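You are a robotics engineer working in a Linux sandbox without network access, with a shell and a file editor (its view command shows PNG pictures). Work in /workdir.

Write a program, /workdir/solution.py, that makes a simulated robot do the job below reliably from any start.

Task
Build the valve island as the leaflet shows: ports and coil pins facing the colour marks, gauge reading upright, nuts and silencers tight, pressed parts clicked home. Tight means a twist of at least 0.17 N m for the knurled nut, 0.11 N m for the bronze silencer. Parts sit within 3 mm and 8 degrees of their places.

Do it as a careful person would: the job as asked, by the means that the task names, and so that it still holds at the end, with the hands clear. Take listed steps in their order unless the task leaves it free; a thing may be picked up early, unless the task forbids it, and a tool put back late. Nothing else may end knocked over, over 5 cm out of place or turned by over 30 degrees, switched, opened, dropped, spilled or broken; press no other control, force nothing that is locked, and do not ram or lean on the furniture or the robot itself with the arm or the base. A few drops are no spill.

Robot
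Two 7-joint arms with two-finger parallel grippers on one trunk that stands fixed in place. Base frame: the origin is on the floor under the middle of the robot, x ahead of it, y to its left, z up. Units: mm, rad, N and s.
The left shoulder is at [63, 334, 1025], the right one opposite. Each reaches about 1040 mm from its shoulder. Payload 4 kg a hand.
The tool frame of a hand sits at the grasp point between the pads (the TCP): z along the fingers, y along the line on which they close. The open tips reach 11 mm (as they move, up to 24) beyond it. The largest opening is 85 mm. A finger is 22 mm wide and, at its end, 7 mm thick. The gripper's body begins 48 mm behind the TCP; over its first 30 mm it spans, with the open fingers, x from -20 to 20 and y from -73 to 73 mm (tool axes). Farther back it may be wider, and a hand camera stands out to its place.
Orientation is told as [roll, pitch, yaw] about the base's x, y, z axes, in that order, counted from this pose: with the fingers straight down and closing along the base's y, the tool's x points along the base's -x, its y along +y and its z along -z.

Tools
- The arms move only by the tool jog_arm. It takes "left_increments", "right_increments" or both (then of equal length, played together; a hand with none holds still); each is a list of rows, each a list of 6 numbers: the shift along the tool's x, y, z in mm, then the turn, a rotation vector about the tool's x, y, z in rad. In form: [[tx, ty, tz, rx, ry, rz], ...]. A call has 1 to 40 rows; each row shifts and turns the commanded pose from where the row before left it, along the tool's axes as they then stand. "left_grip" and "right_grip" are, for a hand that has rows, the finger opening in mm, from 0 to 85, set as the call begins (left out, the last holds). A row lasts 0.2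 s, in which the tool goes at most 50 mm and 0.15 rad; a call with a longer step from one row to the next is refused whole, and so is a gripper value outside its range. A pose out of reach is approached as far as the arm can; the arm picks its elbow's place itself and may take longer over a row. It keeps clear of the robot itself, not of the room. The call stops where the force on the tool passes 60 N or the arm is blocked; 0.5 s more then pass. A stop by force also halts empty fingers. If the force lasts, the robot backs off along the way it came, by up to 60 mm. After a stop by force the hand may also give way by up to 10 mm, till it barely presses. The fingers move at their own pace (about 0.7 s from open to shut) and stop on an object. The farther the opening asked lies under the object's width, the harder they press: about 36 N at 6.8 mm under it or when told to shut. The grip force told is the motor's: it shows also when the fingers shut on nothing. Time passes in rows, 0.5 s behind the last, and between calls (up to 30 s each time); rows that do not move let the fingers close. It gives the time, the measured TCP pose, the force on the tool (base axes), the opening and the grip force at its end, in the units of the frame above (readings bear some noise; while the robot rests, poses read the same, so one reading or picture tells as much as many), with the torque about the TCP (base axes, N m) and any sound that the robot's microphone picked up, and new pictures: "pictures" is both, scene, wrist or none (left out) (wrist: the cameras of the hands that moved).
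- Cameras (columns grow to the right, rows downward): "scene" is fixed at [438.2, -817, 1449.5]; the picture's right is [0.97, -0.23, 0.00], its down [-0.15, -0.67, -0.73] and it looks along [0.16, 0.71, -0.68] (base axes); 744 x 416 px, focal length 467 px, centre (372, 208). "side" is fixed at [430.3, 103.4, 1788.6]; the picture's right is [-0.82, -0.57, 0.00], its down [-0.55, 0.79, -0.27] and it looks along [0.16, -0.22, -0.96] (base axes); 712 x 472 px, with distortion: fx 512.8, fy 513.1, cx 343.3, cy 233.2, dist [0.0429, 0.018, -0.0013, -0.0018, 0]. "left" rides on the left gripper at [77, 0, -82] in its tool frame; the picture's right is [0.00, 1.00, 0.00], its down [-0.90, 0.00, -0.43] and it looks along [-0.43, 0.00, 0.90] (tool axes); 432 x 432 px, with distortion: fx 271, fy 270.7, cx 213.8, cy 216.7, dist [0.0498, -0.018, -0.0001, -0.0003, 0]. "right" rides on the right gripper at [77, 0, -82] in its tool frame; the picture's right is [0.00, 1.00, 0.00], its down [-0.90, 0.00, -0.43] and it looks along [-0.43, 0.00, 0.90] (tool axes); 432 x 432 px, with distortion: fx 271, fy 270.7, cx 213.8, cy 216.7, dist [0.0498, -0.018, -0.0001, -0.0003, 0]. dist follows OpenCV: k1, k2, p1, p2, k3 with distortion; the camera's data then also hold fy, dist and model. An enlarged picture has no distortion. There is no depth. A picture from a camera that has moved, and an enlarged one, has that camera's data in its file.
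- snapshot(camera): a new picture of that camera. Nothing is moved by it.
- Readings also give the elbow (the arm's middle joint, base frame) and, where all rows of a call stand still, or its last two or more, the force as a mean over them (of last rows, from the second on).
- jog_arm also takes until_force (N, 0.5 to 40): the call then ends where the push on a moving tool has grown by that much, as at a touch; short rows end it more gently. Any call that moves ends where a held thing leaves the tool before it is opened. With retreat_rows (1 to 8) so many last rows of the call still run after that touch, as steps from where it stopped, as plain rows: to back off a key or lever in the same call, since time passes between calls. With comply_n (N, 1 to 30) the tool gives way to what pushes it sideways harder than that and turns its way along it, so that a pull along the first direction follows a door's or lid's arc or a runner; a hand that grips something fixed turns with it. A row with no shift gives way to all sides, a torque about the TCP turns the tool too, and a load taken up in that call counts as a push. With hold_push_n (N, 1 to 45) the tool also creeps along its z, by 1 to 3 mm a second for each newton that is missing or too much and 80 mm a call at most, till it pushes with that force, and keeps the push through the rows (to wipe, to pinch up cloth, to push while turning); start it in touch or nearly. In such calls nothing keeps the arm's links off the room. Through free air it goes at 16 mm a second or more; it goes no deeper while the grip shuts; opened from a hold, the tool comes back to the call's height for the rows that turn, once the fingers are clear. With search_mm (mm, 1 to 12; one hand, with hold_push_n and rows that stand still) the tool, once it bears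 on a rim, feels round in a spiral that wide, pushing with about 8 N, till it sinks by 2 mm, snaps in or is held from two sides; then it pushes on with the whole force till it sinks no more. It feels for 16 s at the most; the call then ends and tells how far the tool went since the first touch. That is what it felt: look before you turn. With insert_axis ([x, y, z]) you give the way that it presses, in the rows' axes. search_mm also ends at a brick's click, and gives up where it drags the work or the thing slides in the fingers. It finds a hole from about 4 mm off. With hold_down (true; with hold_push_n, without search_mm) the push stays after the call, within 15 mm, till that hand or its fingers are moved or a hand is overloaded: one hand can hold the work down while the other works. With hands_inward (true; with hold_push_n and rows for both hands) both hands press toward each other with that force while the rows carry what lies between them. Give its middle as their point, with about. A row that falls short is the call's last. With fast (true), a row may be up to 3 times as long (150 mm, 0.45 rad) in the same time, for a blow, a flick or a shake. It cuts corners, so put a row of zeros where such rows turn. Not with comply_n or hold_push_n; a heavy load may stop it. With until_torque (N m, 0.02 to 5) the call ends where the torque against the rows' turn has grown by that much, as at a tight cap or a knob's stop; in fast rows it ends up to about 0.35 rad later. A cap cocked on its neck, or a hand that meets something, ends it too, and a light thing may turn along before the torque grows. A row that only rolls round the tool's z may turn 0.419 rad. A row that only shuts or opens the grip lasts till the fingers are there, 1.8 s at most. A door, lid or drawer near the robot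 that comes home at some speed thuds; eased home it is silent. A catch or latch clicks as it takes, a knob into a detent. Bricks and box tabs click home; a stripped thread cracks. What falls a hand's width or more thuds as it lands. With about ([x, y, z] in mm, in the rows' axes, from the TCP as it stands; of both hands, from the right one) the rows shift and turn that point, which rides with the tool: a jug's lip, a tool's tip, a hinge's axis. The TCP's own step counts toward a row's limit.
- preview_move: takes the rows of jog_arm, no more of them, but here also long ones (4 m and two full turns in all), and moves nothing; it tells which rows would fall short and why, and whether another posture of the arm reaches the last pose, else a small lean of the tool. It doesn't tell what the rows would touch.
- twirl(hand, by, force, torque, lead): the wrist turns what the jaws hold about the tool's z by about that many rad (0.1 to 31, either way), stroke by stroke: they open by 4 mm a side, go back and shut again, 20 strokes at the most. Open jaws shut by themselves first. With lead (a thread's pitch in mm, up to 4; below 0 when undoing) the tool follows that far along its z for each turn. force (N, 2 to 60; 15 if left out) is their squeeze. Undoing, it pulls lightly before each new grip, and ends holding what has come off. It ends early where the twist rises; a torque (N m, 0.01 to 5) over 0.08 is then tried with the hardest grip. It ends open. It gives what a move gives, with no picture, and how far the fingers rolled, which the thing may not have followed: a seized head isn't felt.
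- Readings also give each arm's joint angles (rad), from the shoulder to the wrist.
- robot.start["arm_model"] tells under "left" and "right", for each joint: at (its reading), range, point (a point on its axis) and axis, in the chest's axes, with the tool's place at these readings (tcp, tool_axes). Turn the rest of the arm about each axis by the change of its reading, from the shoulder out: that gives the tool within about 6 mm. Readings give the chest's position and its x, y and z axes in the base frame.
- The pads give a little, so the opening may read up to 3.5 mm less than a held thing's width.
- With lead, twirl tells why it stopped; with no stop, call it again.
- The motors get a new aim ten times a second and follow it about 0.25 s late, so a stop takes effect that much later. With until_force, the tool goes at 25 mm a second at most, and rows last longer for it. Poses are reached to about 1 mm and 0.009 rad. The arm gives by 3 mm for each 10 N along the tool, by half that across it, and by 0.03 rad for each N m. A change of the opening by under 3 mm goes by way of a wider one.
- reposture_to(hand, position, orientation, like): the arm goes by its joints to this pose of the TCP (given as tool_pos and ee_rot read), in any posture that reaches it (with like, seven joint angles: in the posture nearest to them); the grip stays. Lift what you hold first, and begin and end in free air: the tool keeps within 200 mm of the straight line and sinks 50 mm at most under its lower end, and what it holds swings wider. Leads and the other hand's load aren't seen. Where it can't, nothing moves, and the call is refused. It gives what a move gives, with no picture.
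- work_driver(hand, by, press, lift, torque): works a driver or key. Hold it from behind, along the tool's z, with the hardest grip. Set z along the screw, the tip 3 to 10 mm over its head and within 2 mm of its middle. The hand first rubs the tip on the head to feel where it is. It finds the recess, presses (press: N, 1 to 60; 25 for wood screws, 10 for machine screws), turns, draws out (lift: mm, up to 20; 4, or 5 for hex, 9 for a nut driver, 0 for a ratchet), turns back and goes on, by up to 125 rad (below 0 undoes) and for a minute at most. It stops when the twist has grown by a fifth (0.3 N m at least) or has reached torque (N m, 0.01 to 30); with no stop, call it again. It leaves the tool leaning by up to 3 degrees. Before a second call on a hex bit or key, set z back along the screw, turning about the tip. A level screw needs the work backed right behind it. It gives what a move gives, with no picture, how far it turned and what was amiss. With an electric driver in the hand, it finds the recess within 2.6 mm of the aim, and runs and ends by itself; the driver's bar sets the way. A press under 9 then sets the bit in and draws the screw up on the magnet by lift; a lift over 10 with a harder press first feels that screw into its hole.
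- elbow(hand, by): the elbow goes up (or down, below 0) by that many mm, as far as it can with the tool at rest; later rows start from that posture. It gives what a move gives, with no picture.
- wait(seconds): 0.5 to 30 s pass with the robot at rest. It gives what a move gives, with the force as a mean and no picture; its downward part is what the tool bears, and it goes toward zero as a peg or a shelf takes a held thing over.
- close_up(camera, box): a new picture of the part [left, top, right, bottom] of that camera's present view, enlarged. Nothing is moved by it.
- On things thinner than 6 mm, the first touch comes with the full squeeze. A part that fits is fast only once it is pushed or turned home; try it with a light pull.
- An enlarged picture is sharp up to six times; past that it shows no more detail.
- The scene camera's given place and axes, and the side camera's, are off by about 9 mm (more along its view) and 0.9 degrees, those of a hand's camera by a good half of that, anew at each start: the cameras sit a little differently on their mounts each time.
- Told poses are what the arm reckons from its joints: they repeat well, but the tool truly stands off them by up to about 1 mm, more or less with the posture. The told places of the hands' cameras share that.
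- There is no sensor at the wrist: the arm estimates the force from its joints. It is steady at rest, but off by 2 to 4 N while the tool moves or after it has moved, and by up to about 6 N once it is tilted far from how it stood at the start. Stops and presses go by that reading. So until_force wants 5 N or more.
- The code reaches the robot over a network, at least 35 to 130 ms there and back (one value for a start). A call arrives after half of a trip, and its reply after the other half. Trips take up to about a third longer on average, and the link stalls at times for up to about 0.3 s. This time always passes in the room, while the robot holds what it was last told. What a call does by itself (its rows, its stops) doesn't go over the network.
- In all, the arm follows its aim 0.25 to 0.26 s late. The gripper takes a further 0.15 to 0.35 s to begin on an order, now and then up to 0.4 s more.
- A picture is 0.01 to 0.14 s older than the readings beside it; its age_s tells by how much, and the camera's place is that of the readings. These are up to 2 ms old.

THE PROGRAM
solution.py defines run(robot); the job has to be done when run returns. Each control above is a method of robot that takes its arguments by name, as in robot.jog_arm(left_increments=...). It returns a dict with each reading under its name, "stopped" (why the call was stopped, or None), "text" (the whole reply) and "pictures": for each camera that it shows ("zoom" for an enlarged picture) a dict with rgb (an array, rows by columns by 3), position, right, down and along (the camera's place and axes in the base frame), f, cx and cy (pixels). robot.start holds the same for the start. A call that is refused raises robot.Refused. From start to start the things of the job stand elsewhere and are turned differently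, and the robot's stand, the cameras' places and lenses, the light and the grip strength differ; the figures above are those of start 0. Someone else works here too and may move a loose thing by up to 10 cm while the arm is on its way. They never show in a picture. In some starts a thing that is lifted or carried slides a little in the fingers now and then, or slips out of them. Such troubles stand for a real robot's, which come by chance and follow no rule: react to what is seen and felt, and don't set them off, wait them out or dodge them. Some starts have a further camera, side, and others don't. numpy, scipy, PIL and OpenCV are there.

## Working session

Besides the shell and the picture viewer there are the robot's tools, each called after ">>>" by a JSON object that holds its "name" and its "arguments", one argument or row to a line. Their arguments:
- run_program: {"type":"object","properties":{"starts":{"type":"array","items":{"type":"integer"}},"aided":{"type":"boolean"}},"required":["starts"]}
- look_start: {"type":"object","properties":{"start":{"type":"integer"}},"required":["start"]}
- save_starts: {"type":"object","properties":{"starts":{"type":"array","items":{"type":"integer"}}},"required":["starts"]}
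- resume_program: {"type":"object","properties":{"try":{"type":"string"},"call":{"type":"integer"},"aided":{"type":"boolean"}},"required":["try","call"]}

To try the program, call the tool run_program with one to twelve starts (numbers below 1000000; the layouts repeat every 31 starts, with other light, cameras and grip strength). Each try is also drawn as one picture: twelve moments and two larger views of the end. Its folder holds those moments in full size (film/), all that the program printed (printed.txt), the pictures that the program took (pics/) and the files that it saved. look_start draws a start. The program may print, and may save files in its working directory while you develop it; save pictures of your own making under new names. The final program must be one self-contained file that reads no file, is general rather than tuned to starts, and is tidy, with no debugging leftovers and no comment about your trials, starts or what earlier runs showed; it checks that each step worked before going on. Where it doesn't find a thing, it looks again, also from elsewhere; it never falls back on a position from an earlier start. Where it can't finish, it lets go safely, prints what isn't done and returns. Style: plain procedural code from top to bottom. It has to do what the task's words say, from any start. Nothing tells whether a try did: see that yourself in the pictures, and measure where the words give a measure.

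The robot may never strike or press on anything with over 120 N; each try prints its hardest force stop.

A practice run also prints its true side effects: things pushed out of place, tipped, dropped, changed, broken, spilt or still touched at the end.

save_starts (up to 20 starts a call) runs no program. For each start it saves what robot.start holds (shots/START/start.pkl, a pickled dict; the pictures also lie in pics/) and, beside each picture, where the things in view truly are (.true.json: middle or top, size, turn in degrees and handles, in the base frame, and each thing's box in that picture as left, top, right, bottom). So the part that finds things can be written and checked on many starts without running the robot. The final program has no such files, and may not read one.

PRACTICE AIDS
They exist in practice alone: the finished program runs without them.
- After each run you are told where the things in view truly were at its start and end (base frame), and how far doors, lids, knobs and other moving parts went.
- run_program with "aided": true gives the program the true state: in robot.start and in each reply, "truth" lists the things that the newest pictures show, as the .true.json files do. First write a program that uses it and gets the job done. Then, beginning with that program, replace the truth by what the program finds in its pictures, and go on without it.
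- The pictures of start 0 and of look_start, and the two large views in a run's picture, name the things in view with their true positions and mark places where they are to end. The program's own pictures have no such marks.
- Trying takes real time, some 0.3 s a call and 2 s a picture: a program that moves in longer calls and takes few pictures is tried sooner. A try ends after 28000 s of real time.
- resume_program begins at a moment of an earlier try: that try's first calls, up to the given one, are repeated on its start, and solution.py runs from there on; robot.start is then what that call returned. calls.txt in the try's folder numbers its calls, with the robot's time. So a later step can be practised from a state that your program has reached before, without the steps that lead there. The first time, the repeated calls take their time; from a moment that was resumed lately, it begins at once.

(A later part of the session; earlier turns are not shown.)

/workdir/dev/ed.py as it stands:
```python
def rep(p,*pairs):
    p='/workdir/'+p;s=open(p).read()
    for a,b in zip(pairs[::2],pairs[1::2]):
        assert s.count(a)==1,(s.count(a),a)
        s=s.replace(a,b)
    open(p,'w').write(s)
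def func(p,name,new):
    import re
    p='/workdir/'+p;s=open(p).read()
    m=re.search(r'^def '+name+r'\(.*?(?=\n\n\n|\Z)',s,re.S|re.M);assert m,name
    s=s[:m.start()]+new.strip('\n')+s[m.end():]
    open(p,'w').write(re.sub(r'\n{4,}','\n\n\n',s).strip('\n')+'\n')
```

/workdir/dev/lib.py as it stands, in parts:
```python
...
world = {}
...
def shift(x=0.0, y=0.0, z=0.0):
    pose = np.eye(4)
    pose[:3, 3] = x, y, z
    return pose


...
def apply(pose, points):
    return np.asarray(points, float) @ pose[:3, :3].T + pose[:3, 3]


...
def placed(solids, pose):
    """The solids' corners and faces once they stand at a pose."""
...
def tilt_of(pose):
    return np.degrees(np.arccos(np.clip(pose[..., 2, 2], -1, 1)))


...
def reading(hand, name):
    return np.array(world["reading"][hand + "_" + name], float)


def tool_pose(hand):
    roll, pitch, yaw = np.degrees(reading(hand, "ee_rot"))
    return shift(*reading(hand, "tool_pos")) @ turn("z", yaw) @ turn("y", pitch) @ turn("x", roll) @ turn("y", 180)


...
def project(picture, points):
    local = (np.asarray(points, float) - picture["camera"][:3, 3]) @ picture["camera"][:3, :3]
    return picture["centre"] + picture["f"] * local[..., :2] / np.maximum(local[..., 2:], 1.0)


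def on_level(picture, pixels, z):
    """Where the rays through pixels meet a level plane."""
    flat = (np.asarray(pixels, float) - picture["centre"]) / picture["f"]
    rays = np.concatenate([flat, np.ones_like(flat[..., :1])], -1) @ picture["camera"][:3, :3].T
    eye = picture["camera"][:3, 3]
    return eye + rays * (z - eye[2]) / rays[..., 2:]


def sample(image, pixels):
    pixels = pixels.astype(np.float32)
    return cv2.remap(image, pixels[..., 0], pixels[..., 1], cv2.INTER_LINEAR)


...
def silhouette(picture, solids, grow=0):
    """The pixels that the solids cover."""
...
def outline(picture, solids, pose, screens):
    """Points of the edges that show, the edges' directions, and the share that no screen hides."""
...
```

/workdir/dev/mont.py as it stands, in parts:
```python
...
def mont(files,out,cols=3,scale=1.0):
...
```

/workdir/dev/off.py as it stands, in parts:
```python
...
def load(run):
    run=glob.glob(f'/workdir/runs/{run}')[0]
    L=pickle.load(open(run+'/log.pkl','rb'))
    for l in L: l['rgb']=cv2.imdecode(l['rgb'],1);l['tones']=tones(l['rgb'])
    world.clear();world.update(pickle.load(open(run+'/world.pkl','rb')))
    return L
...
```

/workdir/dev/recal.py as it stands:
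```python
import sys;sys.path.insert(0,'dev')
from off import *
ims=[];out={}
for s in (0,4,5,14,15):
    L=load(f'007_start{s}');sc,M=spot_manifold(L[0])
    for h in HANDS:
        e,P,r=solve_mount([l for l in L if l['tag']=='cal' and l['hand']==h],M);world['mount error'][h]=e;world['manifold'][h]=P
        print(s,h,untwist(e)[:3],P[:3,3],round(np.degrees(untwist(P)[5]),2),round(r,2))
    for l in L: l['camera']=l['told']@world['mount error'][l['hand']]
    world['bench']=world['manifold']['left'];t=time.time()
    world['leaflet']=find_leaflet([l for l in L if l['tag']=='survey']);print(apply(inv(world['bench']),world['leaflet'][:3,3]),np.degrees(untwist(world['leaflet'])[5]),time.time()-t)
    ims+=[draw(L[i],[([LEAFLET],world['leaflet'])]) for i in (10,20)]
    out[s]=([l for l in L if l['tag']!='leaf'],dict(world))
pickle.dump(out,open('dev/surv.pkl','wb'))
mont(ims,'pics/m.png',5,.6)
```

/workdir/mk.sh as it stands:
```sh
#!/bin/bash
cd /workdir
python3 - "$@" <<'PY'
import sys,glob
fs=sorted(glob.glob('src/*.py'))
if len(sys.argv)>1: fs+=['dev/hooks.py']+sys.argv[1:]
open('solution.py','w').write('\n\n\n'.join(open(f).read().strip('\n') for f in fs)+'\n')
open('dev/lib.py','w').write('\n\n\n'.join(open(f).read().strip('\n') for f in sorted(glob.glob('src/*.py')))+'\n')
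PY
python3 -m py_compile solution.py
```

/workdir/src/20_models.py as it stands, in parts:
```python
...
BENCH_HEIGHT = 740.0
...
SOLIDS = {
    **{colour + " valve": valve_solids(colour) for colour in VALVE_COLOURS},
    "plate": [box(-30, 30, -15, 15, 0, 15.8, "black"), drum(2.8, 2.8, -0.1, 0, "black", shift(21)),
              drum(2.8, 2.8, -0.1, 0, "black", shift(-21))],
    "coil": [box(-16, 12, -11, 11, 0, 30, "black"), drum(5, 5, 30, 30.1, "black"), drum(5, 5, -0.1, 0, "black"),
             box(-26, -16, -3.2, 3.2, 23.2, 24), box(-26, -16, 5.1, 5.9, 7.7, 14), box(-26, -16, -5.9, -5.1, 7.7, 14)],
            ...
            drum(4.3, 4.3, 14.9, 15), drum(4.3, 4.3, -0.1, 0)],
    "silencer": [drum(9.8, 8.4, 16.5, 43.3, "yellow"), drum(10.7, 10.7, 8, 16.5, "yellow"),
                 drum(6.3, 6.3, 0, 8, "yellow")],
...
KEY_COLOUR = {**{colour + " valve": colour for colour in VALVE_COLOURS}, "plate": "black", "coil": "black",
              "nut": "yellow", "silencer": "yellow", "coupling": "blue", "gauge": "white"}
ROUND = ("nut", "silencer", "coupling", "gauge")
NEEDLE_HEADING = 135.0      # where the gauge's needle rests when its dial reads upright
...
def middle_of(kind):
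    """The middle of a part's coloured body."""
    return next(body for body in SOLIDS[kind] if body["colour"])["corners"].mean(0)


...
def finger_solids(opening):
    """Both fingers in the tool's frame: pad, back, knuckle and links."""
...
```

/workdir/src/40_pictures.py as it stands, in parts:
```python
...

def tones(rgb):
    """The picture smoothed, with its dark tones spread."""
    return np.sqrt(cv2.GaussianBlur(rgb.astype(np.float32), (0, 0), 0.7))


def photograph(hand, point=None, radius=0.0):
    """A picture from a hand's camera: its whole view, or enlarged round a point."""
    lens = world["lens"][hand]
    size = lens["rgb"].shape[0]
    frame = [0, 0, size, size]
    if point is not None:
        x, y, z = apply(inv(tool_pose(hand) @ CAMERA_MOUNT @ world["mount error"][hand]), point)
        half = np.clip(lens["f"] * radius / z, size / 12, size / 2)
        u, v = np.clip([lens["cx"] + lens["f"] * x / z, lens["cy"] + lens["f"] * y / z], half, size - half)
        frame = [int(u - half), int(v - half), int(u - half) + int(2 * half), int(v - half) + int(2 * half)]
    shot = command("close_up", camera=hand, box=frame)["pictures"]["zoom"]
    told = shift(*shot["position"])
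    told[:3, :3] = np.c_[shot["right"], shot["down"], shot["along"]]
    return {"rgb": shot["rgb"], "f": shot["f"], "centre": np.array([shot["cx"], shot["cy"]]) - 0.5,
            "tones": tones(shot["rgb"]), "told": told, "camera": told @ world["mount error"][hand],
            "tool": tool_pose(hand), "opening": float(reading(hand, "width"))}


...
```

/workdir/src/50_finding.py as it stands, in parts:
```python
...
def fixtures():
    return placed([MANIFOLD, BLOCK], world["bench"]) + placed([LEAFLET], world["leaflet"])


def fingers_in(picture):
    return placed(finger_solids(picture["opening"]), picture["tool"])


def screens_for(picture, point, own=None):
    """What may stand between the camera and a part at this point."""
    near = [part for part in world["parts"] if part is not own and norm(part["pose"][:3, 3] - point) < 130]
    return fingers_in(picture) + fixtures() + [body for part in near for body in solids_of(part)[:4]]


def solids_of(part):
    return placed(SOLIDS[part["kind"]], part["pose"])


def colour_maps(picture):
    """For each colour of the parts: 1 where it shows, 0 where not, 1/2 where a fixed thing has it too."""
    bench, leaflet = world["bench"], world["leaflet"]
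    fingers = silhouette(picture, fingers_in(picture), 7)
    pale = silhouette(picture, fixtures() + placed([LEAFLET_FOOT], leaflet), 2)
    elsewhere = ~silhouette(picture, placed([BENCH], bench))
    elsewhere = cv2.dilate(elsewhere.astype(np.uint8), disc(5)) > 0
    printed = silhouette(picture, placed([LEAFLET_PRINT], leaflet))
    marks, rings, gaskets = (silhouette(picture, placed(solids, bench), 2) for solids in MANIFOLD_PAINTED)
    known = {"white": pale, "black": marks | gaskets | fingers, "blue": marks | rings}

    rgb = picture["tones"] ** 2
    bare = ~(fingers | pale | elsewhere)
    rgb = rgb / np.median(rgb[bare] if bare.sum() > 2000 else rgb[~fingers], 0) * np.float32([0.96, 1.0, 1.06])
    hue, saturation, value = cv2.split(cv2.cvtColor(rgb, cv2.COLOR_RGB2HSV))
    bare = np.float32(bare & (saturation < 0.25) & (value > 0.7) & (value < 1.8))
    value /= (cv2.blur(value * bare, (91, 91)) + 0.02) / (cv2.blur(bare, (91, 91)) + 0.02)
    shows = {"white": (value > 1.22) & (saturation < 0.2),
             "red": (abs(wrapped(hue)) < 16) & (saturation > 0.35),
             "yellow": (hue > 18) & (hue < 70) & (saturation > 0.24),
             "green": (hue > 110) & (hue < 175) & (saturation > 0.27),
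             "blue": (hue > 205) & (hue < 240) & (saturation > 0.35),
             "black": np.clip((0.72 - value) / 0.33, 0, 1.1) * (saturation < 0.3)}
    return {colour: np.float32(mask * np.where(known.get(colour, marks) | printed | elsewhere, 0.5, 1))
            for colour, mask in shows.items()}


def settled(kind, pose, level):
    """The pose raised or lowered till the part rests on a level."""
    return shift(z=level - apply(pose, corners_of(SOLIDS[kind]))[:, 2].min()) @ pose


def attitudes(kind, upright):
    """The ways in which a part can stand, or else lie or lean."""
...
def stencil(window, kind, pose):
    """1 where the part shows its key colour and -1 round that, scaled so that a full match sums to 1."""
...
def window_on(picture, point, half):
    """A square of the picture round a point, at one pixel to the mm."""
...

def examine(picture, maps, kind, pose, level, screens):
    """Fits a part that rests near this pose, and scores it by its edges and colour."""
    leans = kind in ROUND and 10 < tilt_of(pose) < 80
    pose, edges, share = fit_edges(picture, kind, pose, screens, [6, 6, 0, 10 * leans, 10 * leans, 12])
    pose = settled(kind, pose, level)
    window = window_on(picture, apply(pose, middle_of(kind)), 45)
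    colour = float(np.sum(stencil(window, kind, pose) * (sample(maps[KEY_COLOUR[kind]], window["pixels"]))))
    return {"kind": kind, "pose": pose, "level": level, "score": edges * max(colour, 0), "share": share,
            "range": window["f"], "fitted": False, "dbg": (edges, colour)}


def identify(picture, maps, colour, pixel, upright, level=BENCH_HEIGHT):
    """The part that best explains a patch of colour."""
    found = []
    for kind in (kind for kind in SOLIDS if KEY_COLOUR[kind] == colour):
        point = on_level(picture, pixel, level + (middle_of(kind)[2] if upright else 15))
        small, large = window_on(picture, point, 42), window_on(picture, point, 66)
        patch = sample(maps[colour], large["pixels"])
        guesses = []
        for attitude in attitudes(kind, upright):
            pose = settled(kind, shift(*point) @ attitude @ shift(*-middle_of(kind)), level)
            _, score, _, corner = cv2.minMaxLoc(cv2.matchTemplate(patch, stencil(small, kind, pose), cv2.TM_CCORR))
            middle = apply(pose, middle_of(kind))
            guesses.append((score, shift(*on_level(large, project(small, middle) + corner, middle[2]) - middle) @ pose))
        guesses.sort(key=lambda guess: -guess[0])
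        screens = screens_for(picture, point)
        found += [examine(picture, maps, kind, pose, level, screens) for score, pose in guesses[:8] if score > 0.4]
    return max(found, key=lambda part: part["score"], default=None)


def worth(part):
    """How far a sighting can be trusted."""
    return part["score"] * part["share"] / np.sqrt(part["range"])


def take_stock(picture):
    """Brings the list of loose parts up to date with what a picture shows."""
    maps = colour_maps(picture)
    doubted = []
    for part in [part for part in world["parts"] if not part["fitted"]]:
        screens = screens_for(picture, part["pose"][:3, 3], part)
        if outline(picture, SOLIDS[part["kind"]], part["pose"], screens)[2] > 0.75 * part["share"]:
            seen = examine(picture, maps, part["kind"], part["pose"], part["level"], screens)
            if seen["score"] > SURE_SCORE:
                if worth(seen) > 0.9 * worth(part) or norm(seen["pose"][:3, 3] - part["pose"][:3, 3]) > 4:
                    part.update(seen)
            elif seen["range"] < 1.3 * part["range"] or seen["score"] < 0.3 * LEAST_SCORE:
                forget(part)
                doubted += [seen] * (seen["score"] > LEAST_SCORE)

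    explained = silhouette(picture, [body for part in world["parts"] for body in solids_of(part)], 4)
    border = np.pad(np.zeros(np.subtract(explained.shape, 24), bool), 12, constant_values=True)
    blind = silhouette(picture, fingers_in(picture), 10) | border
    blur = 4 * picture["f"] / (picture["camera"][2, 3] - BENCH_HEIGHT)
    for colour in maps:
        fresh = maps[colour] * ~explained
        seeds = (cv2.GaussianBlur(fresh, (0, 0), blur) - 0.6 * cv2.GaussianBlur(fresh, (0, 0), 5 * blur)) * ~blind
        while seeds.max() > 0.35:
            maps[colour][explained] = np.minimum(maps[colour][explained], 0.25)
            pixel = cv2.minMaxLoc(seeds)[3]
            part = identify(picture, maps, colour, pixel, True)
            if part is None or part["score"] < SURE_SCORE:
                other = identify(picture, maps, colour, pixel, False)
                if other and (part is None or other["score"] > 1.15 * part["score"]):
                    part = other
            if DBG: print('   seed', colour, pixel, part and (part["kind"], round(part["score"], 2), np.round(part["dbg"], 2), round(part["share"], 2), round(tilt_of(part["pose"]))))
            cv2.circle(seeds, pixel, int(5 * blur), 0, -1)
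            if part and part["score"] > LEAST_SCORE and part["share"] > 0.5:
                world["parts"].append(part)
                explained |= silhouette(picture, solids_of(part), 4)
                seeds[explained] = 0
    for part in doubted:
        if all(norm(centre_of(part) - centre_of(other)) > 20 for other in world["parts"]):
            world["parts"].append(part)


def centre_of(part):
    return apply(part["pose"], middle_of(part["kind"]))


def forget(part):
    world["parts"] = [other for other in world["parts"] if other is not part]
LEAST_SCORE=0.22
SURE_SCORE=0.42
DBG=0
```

View /workdir/pics/m.png

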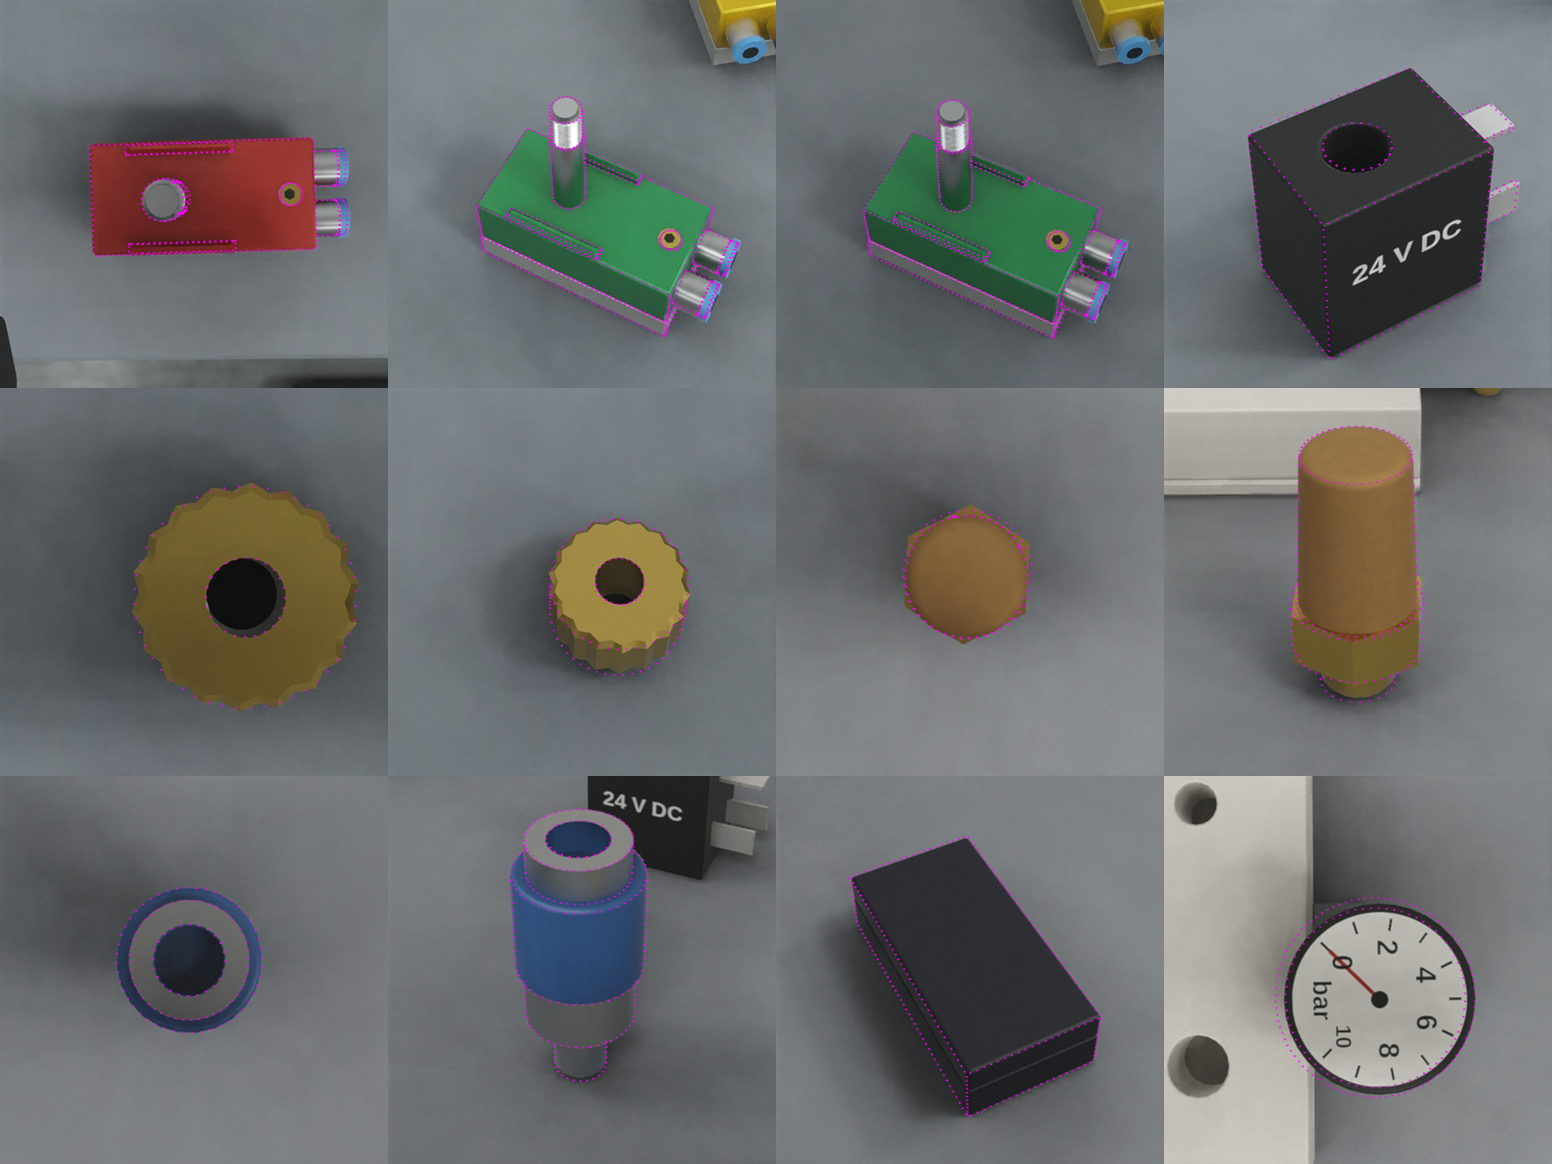

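```bash
cd /workdir && cat > t.py <<'E'
import sys;sys.path.insert(0,'dev')
from ed import *
rep('src/20_models.py','43.3, "yellow")','43.3, "bronze")','"silencer": "yellow"','"silencer": "bronze"',
'ROUND = (','COUNT = {kind: {"coil": 4, "nut": 4, "silencer": 2}.get(kind, 1) for kind in SOLIDS}\nROUND = (')
rep('src/50_finding.py','''             "yellow": (hue > 18) & (hue < 70) & (saturation > 0.24),
''','''             "bronze": (hue > 18) & (hue < 40) & (saturation > 0.25),
             "yellow": (hue >= 40) & (hue < 70) & (saturation > 0.2),
''','def examine(picture, maps, kind, pose, level, screens):','def examine(picture, maps, kind, pose, level, screens, reaches=(4.0, 2.0, 1.0)):',
'10 * leans, 12])','10 * leans, 12],\n                                   reaches=reaches)','"dbg": (edges, colour)}','"edges": edges, "dbg": (edges, colour)}',
'SURE_SCORE=0.42','SURE_SCORE=0.34')
func('src/50_finding.py','identify','''
def guesses_for(picture, maps, kind, pixel, level, upright):
    """Poses of a part that match the patch of colour at a pixel, the best first."""
    point = on_level(picture, pixel, level + (middle_of(kind)[2] if upright else 15))
    half = 42 if kind == "plate" or "valve" in kind else 28
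    small, large = window_on(picture, point, half), window_on(picture, point, half + 24)
    patch = sample(maps[KEY_COLOUR[kind]], large["pixels"])
    guesses = []
    for attitude in attitudes(kind, upright):
        pose = settled(kind, attitude, level)
        middle = apply(pose, middle_of(kind))
        pose = shift(*on_level(picture, pixel, middle[2]) - middle) @ pose
        middle = apply(pose, middle_of(kind))
        _, score, _, corner = cv2.minMaxLoc(cv2.matchTemplate(patch, stencil(small, kind, pose), cv2.TM_CCORR))
        guesses.append((score, shift(*on_level(large, project(small, middle) + corner, middle[2]) - middle) @ pose))
    guesses.sort(key=lambda guess: -guess[0])
    return [pose for score, pose in guesses[:12 if upright else 40] if score > max(0.35, 0.75 * guesses[0][0])]


def identify(picture, maps, kinds, pixel, upright):
    """The part that best explains a patch of colour."""
    levels = [BENCH_HEIGHT]
    for body in fixtures()[:2]:
        top = body["corners"][:, 2].max()
        if (body["normals"][:4] @ on_level(picture, pixel, top + 15) < body["offsets"][:4]).all():
            levels.append(top)
    screens = screens_for(picture, on_level(picture, pixel, BENCH_HEIGHT))
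    rough = [examine(picture, maps, kind, pose, level, screens, (3.0,)) for kind in kinds for level in levels
             for pose in guesses_for(picture, maps, kind, pixel, level, upright)]
    rough = sorted((part for part in rough if part["share"] > 0.5), key=lambda part: -part["score"])
    found = [examine(picture, maps, part["kind"], part["pose"], part["level"], screens) for part in rough[:4]]
    return max(found, key=lambda part: part["score"], default={"score": 0.0})
''')
func('src/50_finding.py','take_stock','''
def take_stock(picture):
    """Brings the list of loose parts up to date with what a picture shows."""
    maps = colour_maps(picture)
    doubted = []
    for part in [part for part in world["parts"] if not part["fitted"]]:
        screens = screens_for(picture, part["pose"][:3, 3], part)
        if outline(picture, SOLIDS[part["kind"]], part["pose"], screens)[2] > 0.75 * part["share"]:
            seen = examine(picture, maps, part["kind"], part["pose"], part["level"], screens)
            if seen["score"] > SURE_SCORE and seen["edges"] > 0.5:
                if worth(seen) > 0.9 * worth(part) or norm(centre_of(seen) - centre_of(part)) > 4:
                    part.update(seen)
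            elif seen["edges"] < 0.5 and (seen["range"] < 1.3 * part["range"] or seen["score"] < 0.3 * LEAST_SCORE):
                forget(part)
                doubted += [max(part, seen, key=worth)] * (seen["score"] > LEAST_SCORE or seen["edges"] > 0.4)
    add_new_parts(picture, maps)
    for part in doubted:
        if all(norm(centre_of(part) - centre_of(other)) > 20 for other in world["parts"]):
            world["parts"].append(part)
    for kind in SOLIDS:
        ranked = sorted(parts_of(kind), key=lambda part: -part["score"])
        for part in ranked[COUNT[kind]:]:
            if part["score"] < SURE_SCORE:
                forget(part)


def parts_of(kind):
    return [part for part in world["parts"] if part["kind"] == kind]


def add_new_parts(picture, maps):
    """Explains the patches of colour that no known part accounts for."""
    explained = silhouette(picture, [body for part in world["parts"] for body in solids_of(part)], 4)
    border = np.pad(np.zeros(np.subtract(explained.shape, 24), bool), 12, constant_values=True)
    blind = silhouette(picture, fingers_in(picture), 10) | border
    blur = 4 * picture["f"] / (picture["camera"][2, 3] - BENCH_HEIGHT)
    for colour in maps:
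        kinds = [kind for kind in SOLIDS if KEY_COLOUR[kind] == colour]
        fresh = maps[colour] * ~explained
        seeds = (cv2.GaussianBlur(fresh, (0, 0), blur) - 0.6 * cv2.blur(fresh, (int(14 * blur),) * 2)) * ~blind
        while seeds.max() > 0.35:
            maps[colour][explained] = np.minimum(maps[colour][explained], 0.25)
            pixel = cv2.minMaxLoc(seeds)[3]
            cv2.circle(seeds, pixel, int(5 * blur), 0, -1)
            part = identify(picture, maps, kinds, pixel, True)
            if part["score"] < 0.45:
                lacking = [kind for kind in kinds
                           if sum(other["score"] > SURE_SCORE for other in parts_of(kind)) < COUNT[kind]]
                lying = identify(picture, maps, lacking, pixel, False)
                part = lying if lying["score"] > 1.15 * part["score"] else part
            if DBG: print('   seed', colour, pixel, part["score"] and (part["kind"], round(part["score"], 2), np.round(part["dbg"], 2), round(part["share"], 2), round(tilt_of(part["pose"]))))
            if part["score"] > LEAST_SCORE:
                world["parts"].append(part)
                explained |= silhouette(picture, solids_of(part), 4)
                seeds[explained] = 0
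''')
rep('dev/tsurv.py',"c=[(norm(P[:2,3]-p['pose'][:2,3]),k,P)","c=[(norm(P[:2,3]-apply(p['pose'],[0,0,26 if p['kind']=='coupling' else 22])[:2]),k,P)","o.append(","if d>2.5 or p['score']<.4 or p['level']>741 or tilt_of(p['pose'])>1: o.append(")
E
python3 t.py && ./mk.sh && (python3 dev/tsurv.py 14 0 & python3 dev/tsurv.py 15 4 5; wait)
```

```text
start 14 38 s 17
blue valve 0.55 e0.65 t0 d3.7 a1 | coil 0.55 e0.71 t0 d3.5 a1 | red valve 0.54 e0.64 t0 d4.4 a1 | green valve 0.53 e0.62 t0 d2.9 a1 | gauge 0.38 e0.47 t0 d0.0 | coupling 0.31 e0.62 t90 d1.6
start 0 52 s 17
coupling 0.31 e0.49 t16 d2.6 | silencer 0.44 e0.50 t7 d3.4
start 15 41 s 17
coupling 0.29 e0.46 t32 d1.1 | nut 0.38 e0.52 t0 d0.2 | nut 0.36 e0.47 t0 d0.4 | silencer 0.34 e0.39 t0 d0.9 | silencer 0.35 e0.44 t0 d0.3 | nut 0.39 e0.51 t0 d0.8 | nut 0.36 e0.47 t0 d0.7
start 4 28 s 17
coupling 0.36 e0.62 t0 d0.9 | gauge 0.34 e0.52 t0 d0.0
start 5 52 s 17
yellow valve 0.32 e0.51 t0 d0.5 a-0 | green valve 0.34 e0.42 t0 d0.8 a0 | blue valve 0.24 e0.34 t0 d8.0 a1 | coupling 0.38 e0.56 t0 d1.1
```

```bash
cd /workdir && python3 -m cProfile -s tottime dev/tsurv.py 5 > /tmp/o.txt; grep -n "blue\|^pic\|^start" /tmp/o.txt | sed 's/np.float64//g; s/array//g' | cut -c1-150 | head -20; grep -c seed /tmp/o.txt; grep -A16 "Ordered by" /tmp/o.txt | cut -c1-120
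```

```text
1:pic 0
15:   seed blue (151, 320) ('blue valve', 0.32, ([0.55, 0.59]), (0.61), 0)
30:pic 1
46:   seed blue (143, 82) ('blue valve', 0.4, ([0.47, 0.84]), (1.0), 0)
47:   seed blue (340, 64) ('coupling', 0.05, ([0.22, 0.24]), (0.69), 38)
51:pic 2
60:   seed blue (404, 96) ('blue valve', 0.24, ([0.34, 0.71]), (0.99), 0)
61:   seed blue (343, 112) 0.0
64:pic 3
76:pic 4
86:   seed blue (305, 349) ('coupling', 0.09, ([0.48, 0.18]), (0.45), 90)
110:pic 5
130:   seed blue (309, 116) ('coupling', 0.4, ([0.65, 0.61]), (1.0), 0)
131:   seed blue (107, 70) 0.0
136:pic 6
150:pic 7
182:start 5 75 s 17
183:yellow valve 0.32 e0.51 t0 d0.5 a-0 | green valve 0.34 e0.42 t0 d0.8 a0 | blue valve 0.24 e0.34 t0 d8.0 a1 | coupling 0.38 e0.56 t0 d1.1
176
   Ordered by: internal time

   ncalls  tottime  percall  cumtime  percall filename:lineno(function)
    24248   20.832    0.001   20.832    0.001 {matchTemplate}
   506707    9.640    0.000   13.954    0.000 _index_tricks_impl.py:344(__getitem__)
  1008887    5.888    0.000    5.888    0.000 {method 'reduce' of 'numpy.ufunc' objects}
     5572    3.631    0.001    6.651    0.001 lib.py:104(hidden)
     2287    2.916    0.001   23.018    0.010 lib.py:54(solid)
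     2046    2.796    0.001   14.295    0.007 lib.py:421(fit_edges)
   185992    2.749    0.000    2.816    0.000 lib.py:350(project)
   552720    2.259    0.000    4.305    0.000 _linalg.py:2623(norm)
    26294    1.850    0.000    9.437    0.000 lib.py:619(stencil)
   512242    1.683    0.000    5.291    0.000 lib.py:50(unit)
  4586834    1.516    0.000    1.516    0.000 {built-in method numpy.array}
   252953    1.429    0.000    1.503    0.000 lib.py:46(apply)
  6979896    1.311    0.000    1.311    0.000 {built-in method builtins.isinstance}
  5939392    1.309    0.000    1.309    0.000 {method 'append' of 'list' objects}
```

```bash
cd /workdir && cat > t.py <<'E'
import sys;sys.path.insert(0,'dev')
from ed import *
func('src/40_pictures.py','tones','''
def tones(rgb):
    """The picture smoothed and evenly exposed, with its dark tones spread."""
    return np.sqrt(cv2.GaussianBlur(np.float32(rgb * (120 / max(np.median(rgb), 1))), (0, 0), 0.7))
''')
rep('src/40_pictures.py','''"opening": float(reading(hand, "width"))}''','''"fingers": placed(finger_solids(reading(hand, "width")), tool_pose(hand))}''')
func('src/50_finding.py','fingers_in','')
s=open('src/50_finding.py').read().replace('fingers_in(picture)','picture["fingers"]');open('src/50_finding.py','w').write(s)
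rep('src/50_finding.py','def take_stock(picture):','def take_stock(picture, thorough=True):','    add_new_parts(picture, maps)\n','    add_new_parts(picture, maps, thorough)\n','def add_new_parts(picture, maps):','def add_new_parts(picture, maps, thorough):',
'if part["score"] < 0.45:','if thorough and part["score"] < 0.45:','fresh = maps[colour] * ~explained','fresh = maps[colour] ** 2 * ~explained',
'''        if all(norm(centre_of(part) - centre_of(other)) > 20 for other in world["parts"]):
            world["parts"].append(part)
''','''        rivals = [other for other in world["parts"] if norm(centre_of(part) - centre_of(other)) < 20]
        if all(worth(part) > worth(other) for other in rivals):
            for other in rivals:
                forget(other)
            world["parts"].append(part)
''','''    return max(found, key=lambda part: part["score"], default={"score": 0.0})''','''    found = [part for part in found if upright or tilt_of(part["pose"]) > 12]
    return max(found, key=lambda part: part["score"], default={"score": 0.0})''')
rep('dev/off.py',"l['tones']=tones(l['rgb'])","l['tones']=tones(l['rgb']);l.setdefault('fingers',None);l['fingers']=l['fingers'] or placed(finger_solids(l['opening']),l['tool'])")
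rep('dev/tsurv.py','take_stock(l)\n','''take_stock(l,False)
    for l in S:
        if any(sum(p['score']>SURE_SCORE for p in parts_of(k))<COUNT[k] for k in SOLIDS): take_stock(l)
''')
E
python3 t.py && ./mk.sh && python3 dev/recal.py >/dev/null && (python3 dev/tsurv.py 14 0 & python3 dev/tsurv.py 15 4 5; wait)
cat > t.py <<'E'
import sys;sys.path.insert(0,'dev')
from off import *
L=load('008_start9');print([(i,l['tag']) for i,l in enumerate(L) if i>10])
ims=[]
for i,l in enumerate(L):
    if l['tag']=='put' or i==1:
        a=l['rgb'].copy();m=silhouette(l,l['fingers']);a[m&~(cv2.erode(m.astype('uint8'),None)>0)]=255,0,255;ims.append(a)
mont(ims,'pics/m.png',3)
E
python3 t.py
```

```text
start 14 10 s 17
blue valve 0.54 e0.63 t0 d3.7 a1 | coil 0.54 e0.71 t0 d3.5 a1 | red valve 0.53 e0.62 t0 d4.4 a1 | green valve 0.51 e0.60 t0 d2.9 a1 | gauge 0.37 e0.47 t0 d0.0 | coupling 0.30 e0.61 t90 d1.6
start 0 13 s 17
coupling 0.31 e0.48 t16 d2.6
start 15 12 s 17
nut 0.40 e0.53 t0 d0.8 | coupling 0.30 e0.46 t32 d1.1 | nut 0.39 e0.53 t0 d0.2 | nut 0.38 e0.49 t0 d0.4 | nut 0.38 e0.51 t0 d1.2
start 4 4 s 17
coupling 0.36 e0.62 t0 d0.9 | gauge 0.34 e0.52 t0 d0.0
start 5 14 s 17
yellow valve 0.33 e0.52 t0 d0.5 a-0 | coupling 0.36 e0.55 t0 d1.2
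[(11, 'take'), (12, 'put'), (13, 'free'), (14, 'take'), (15, 'put'), (16, 'free'), (17, 'take'), (18, 'put'), (19, 'run'), (20, 'run'), (21, 'run'), (22, 'free'), (23, 'take'), (24, 'put'), (25, 'free'), (26, 'take'), (27, 'put'), (28, 'run'), (29, 'run'), (30, 'run'), (31, 'free')]
```

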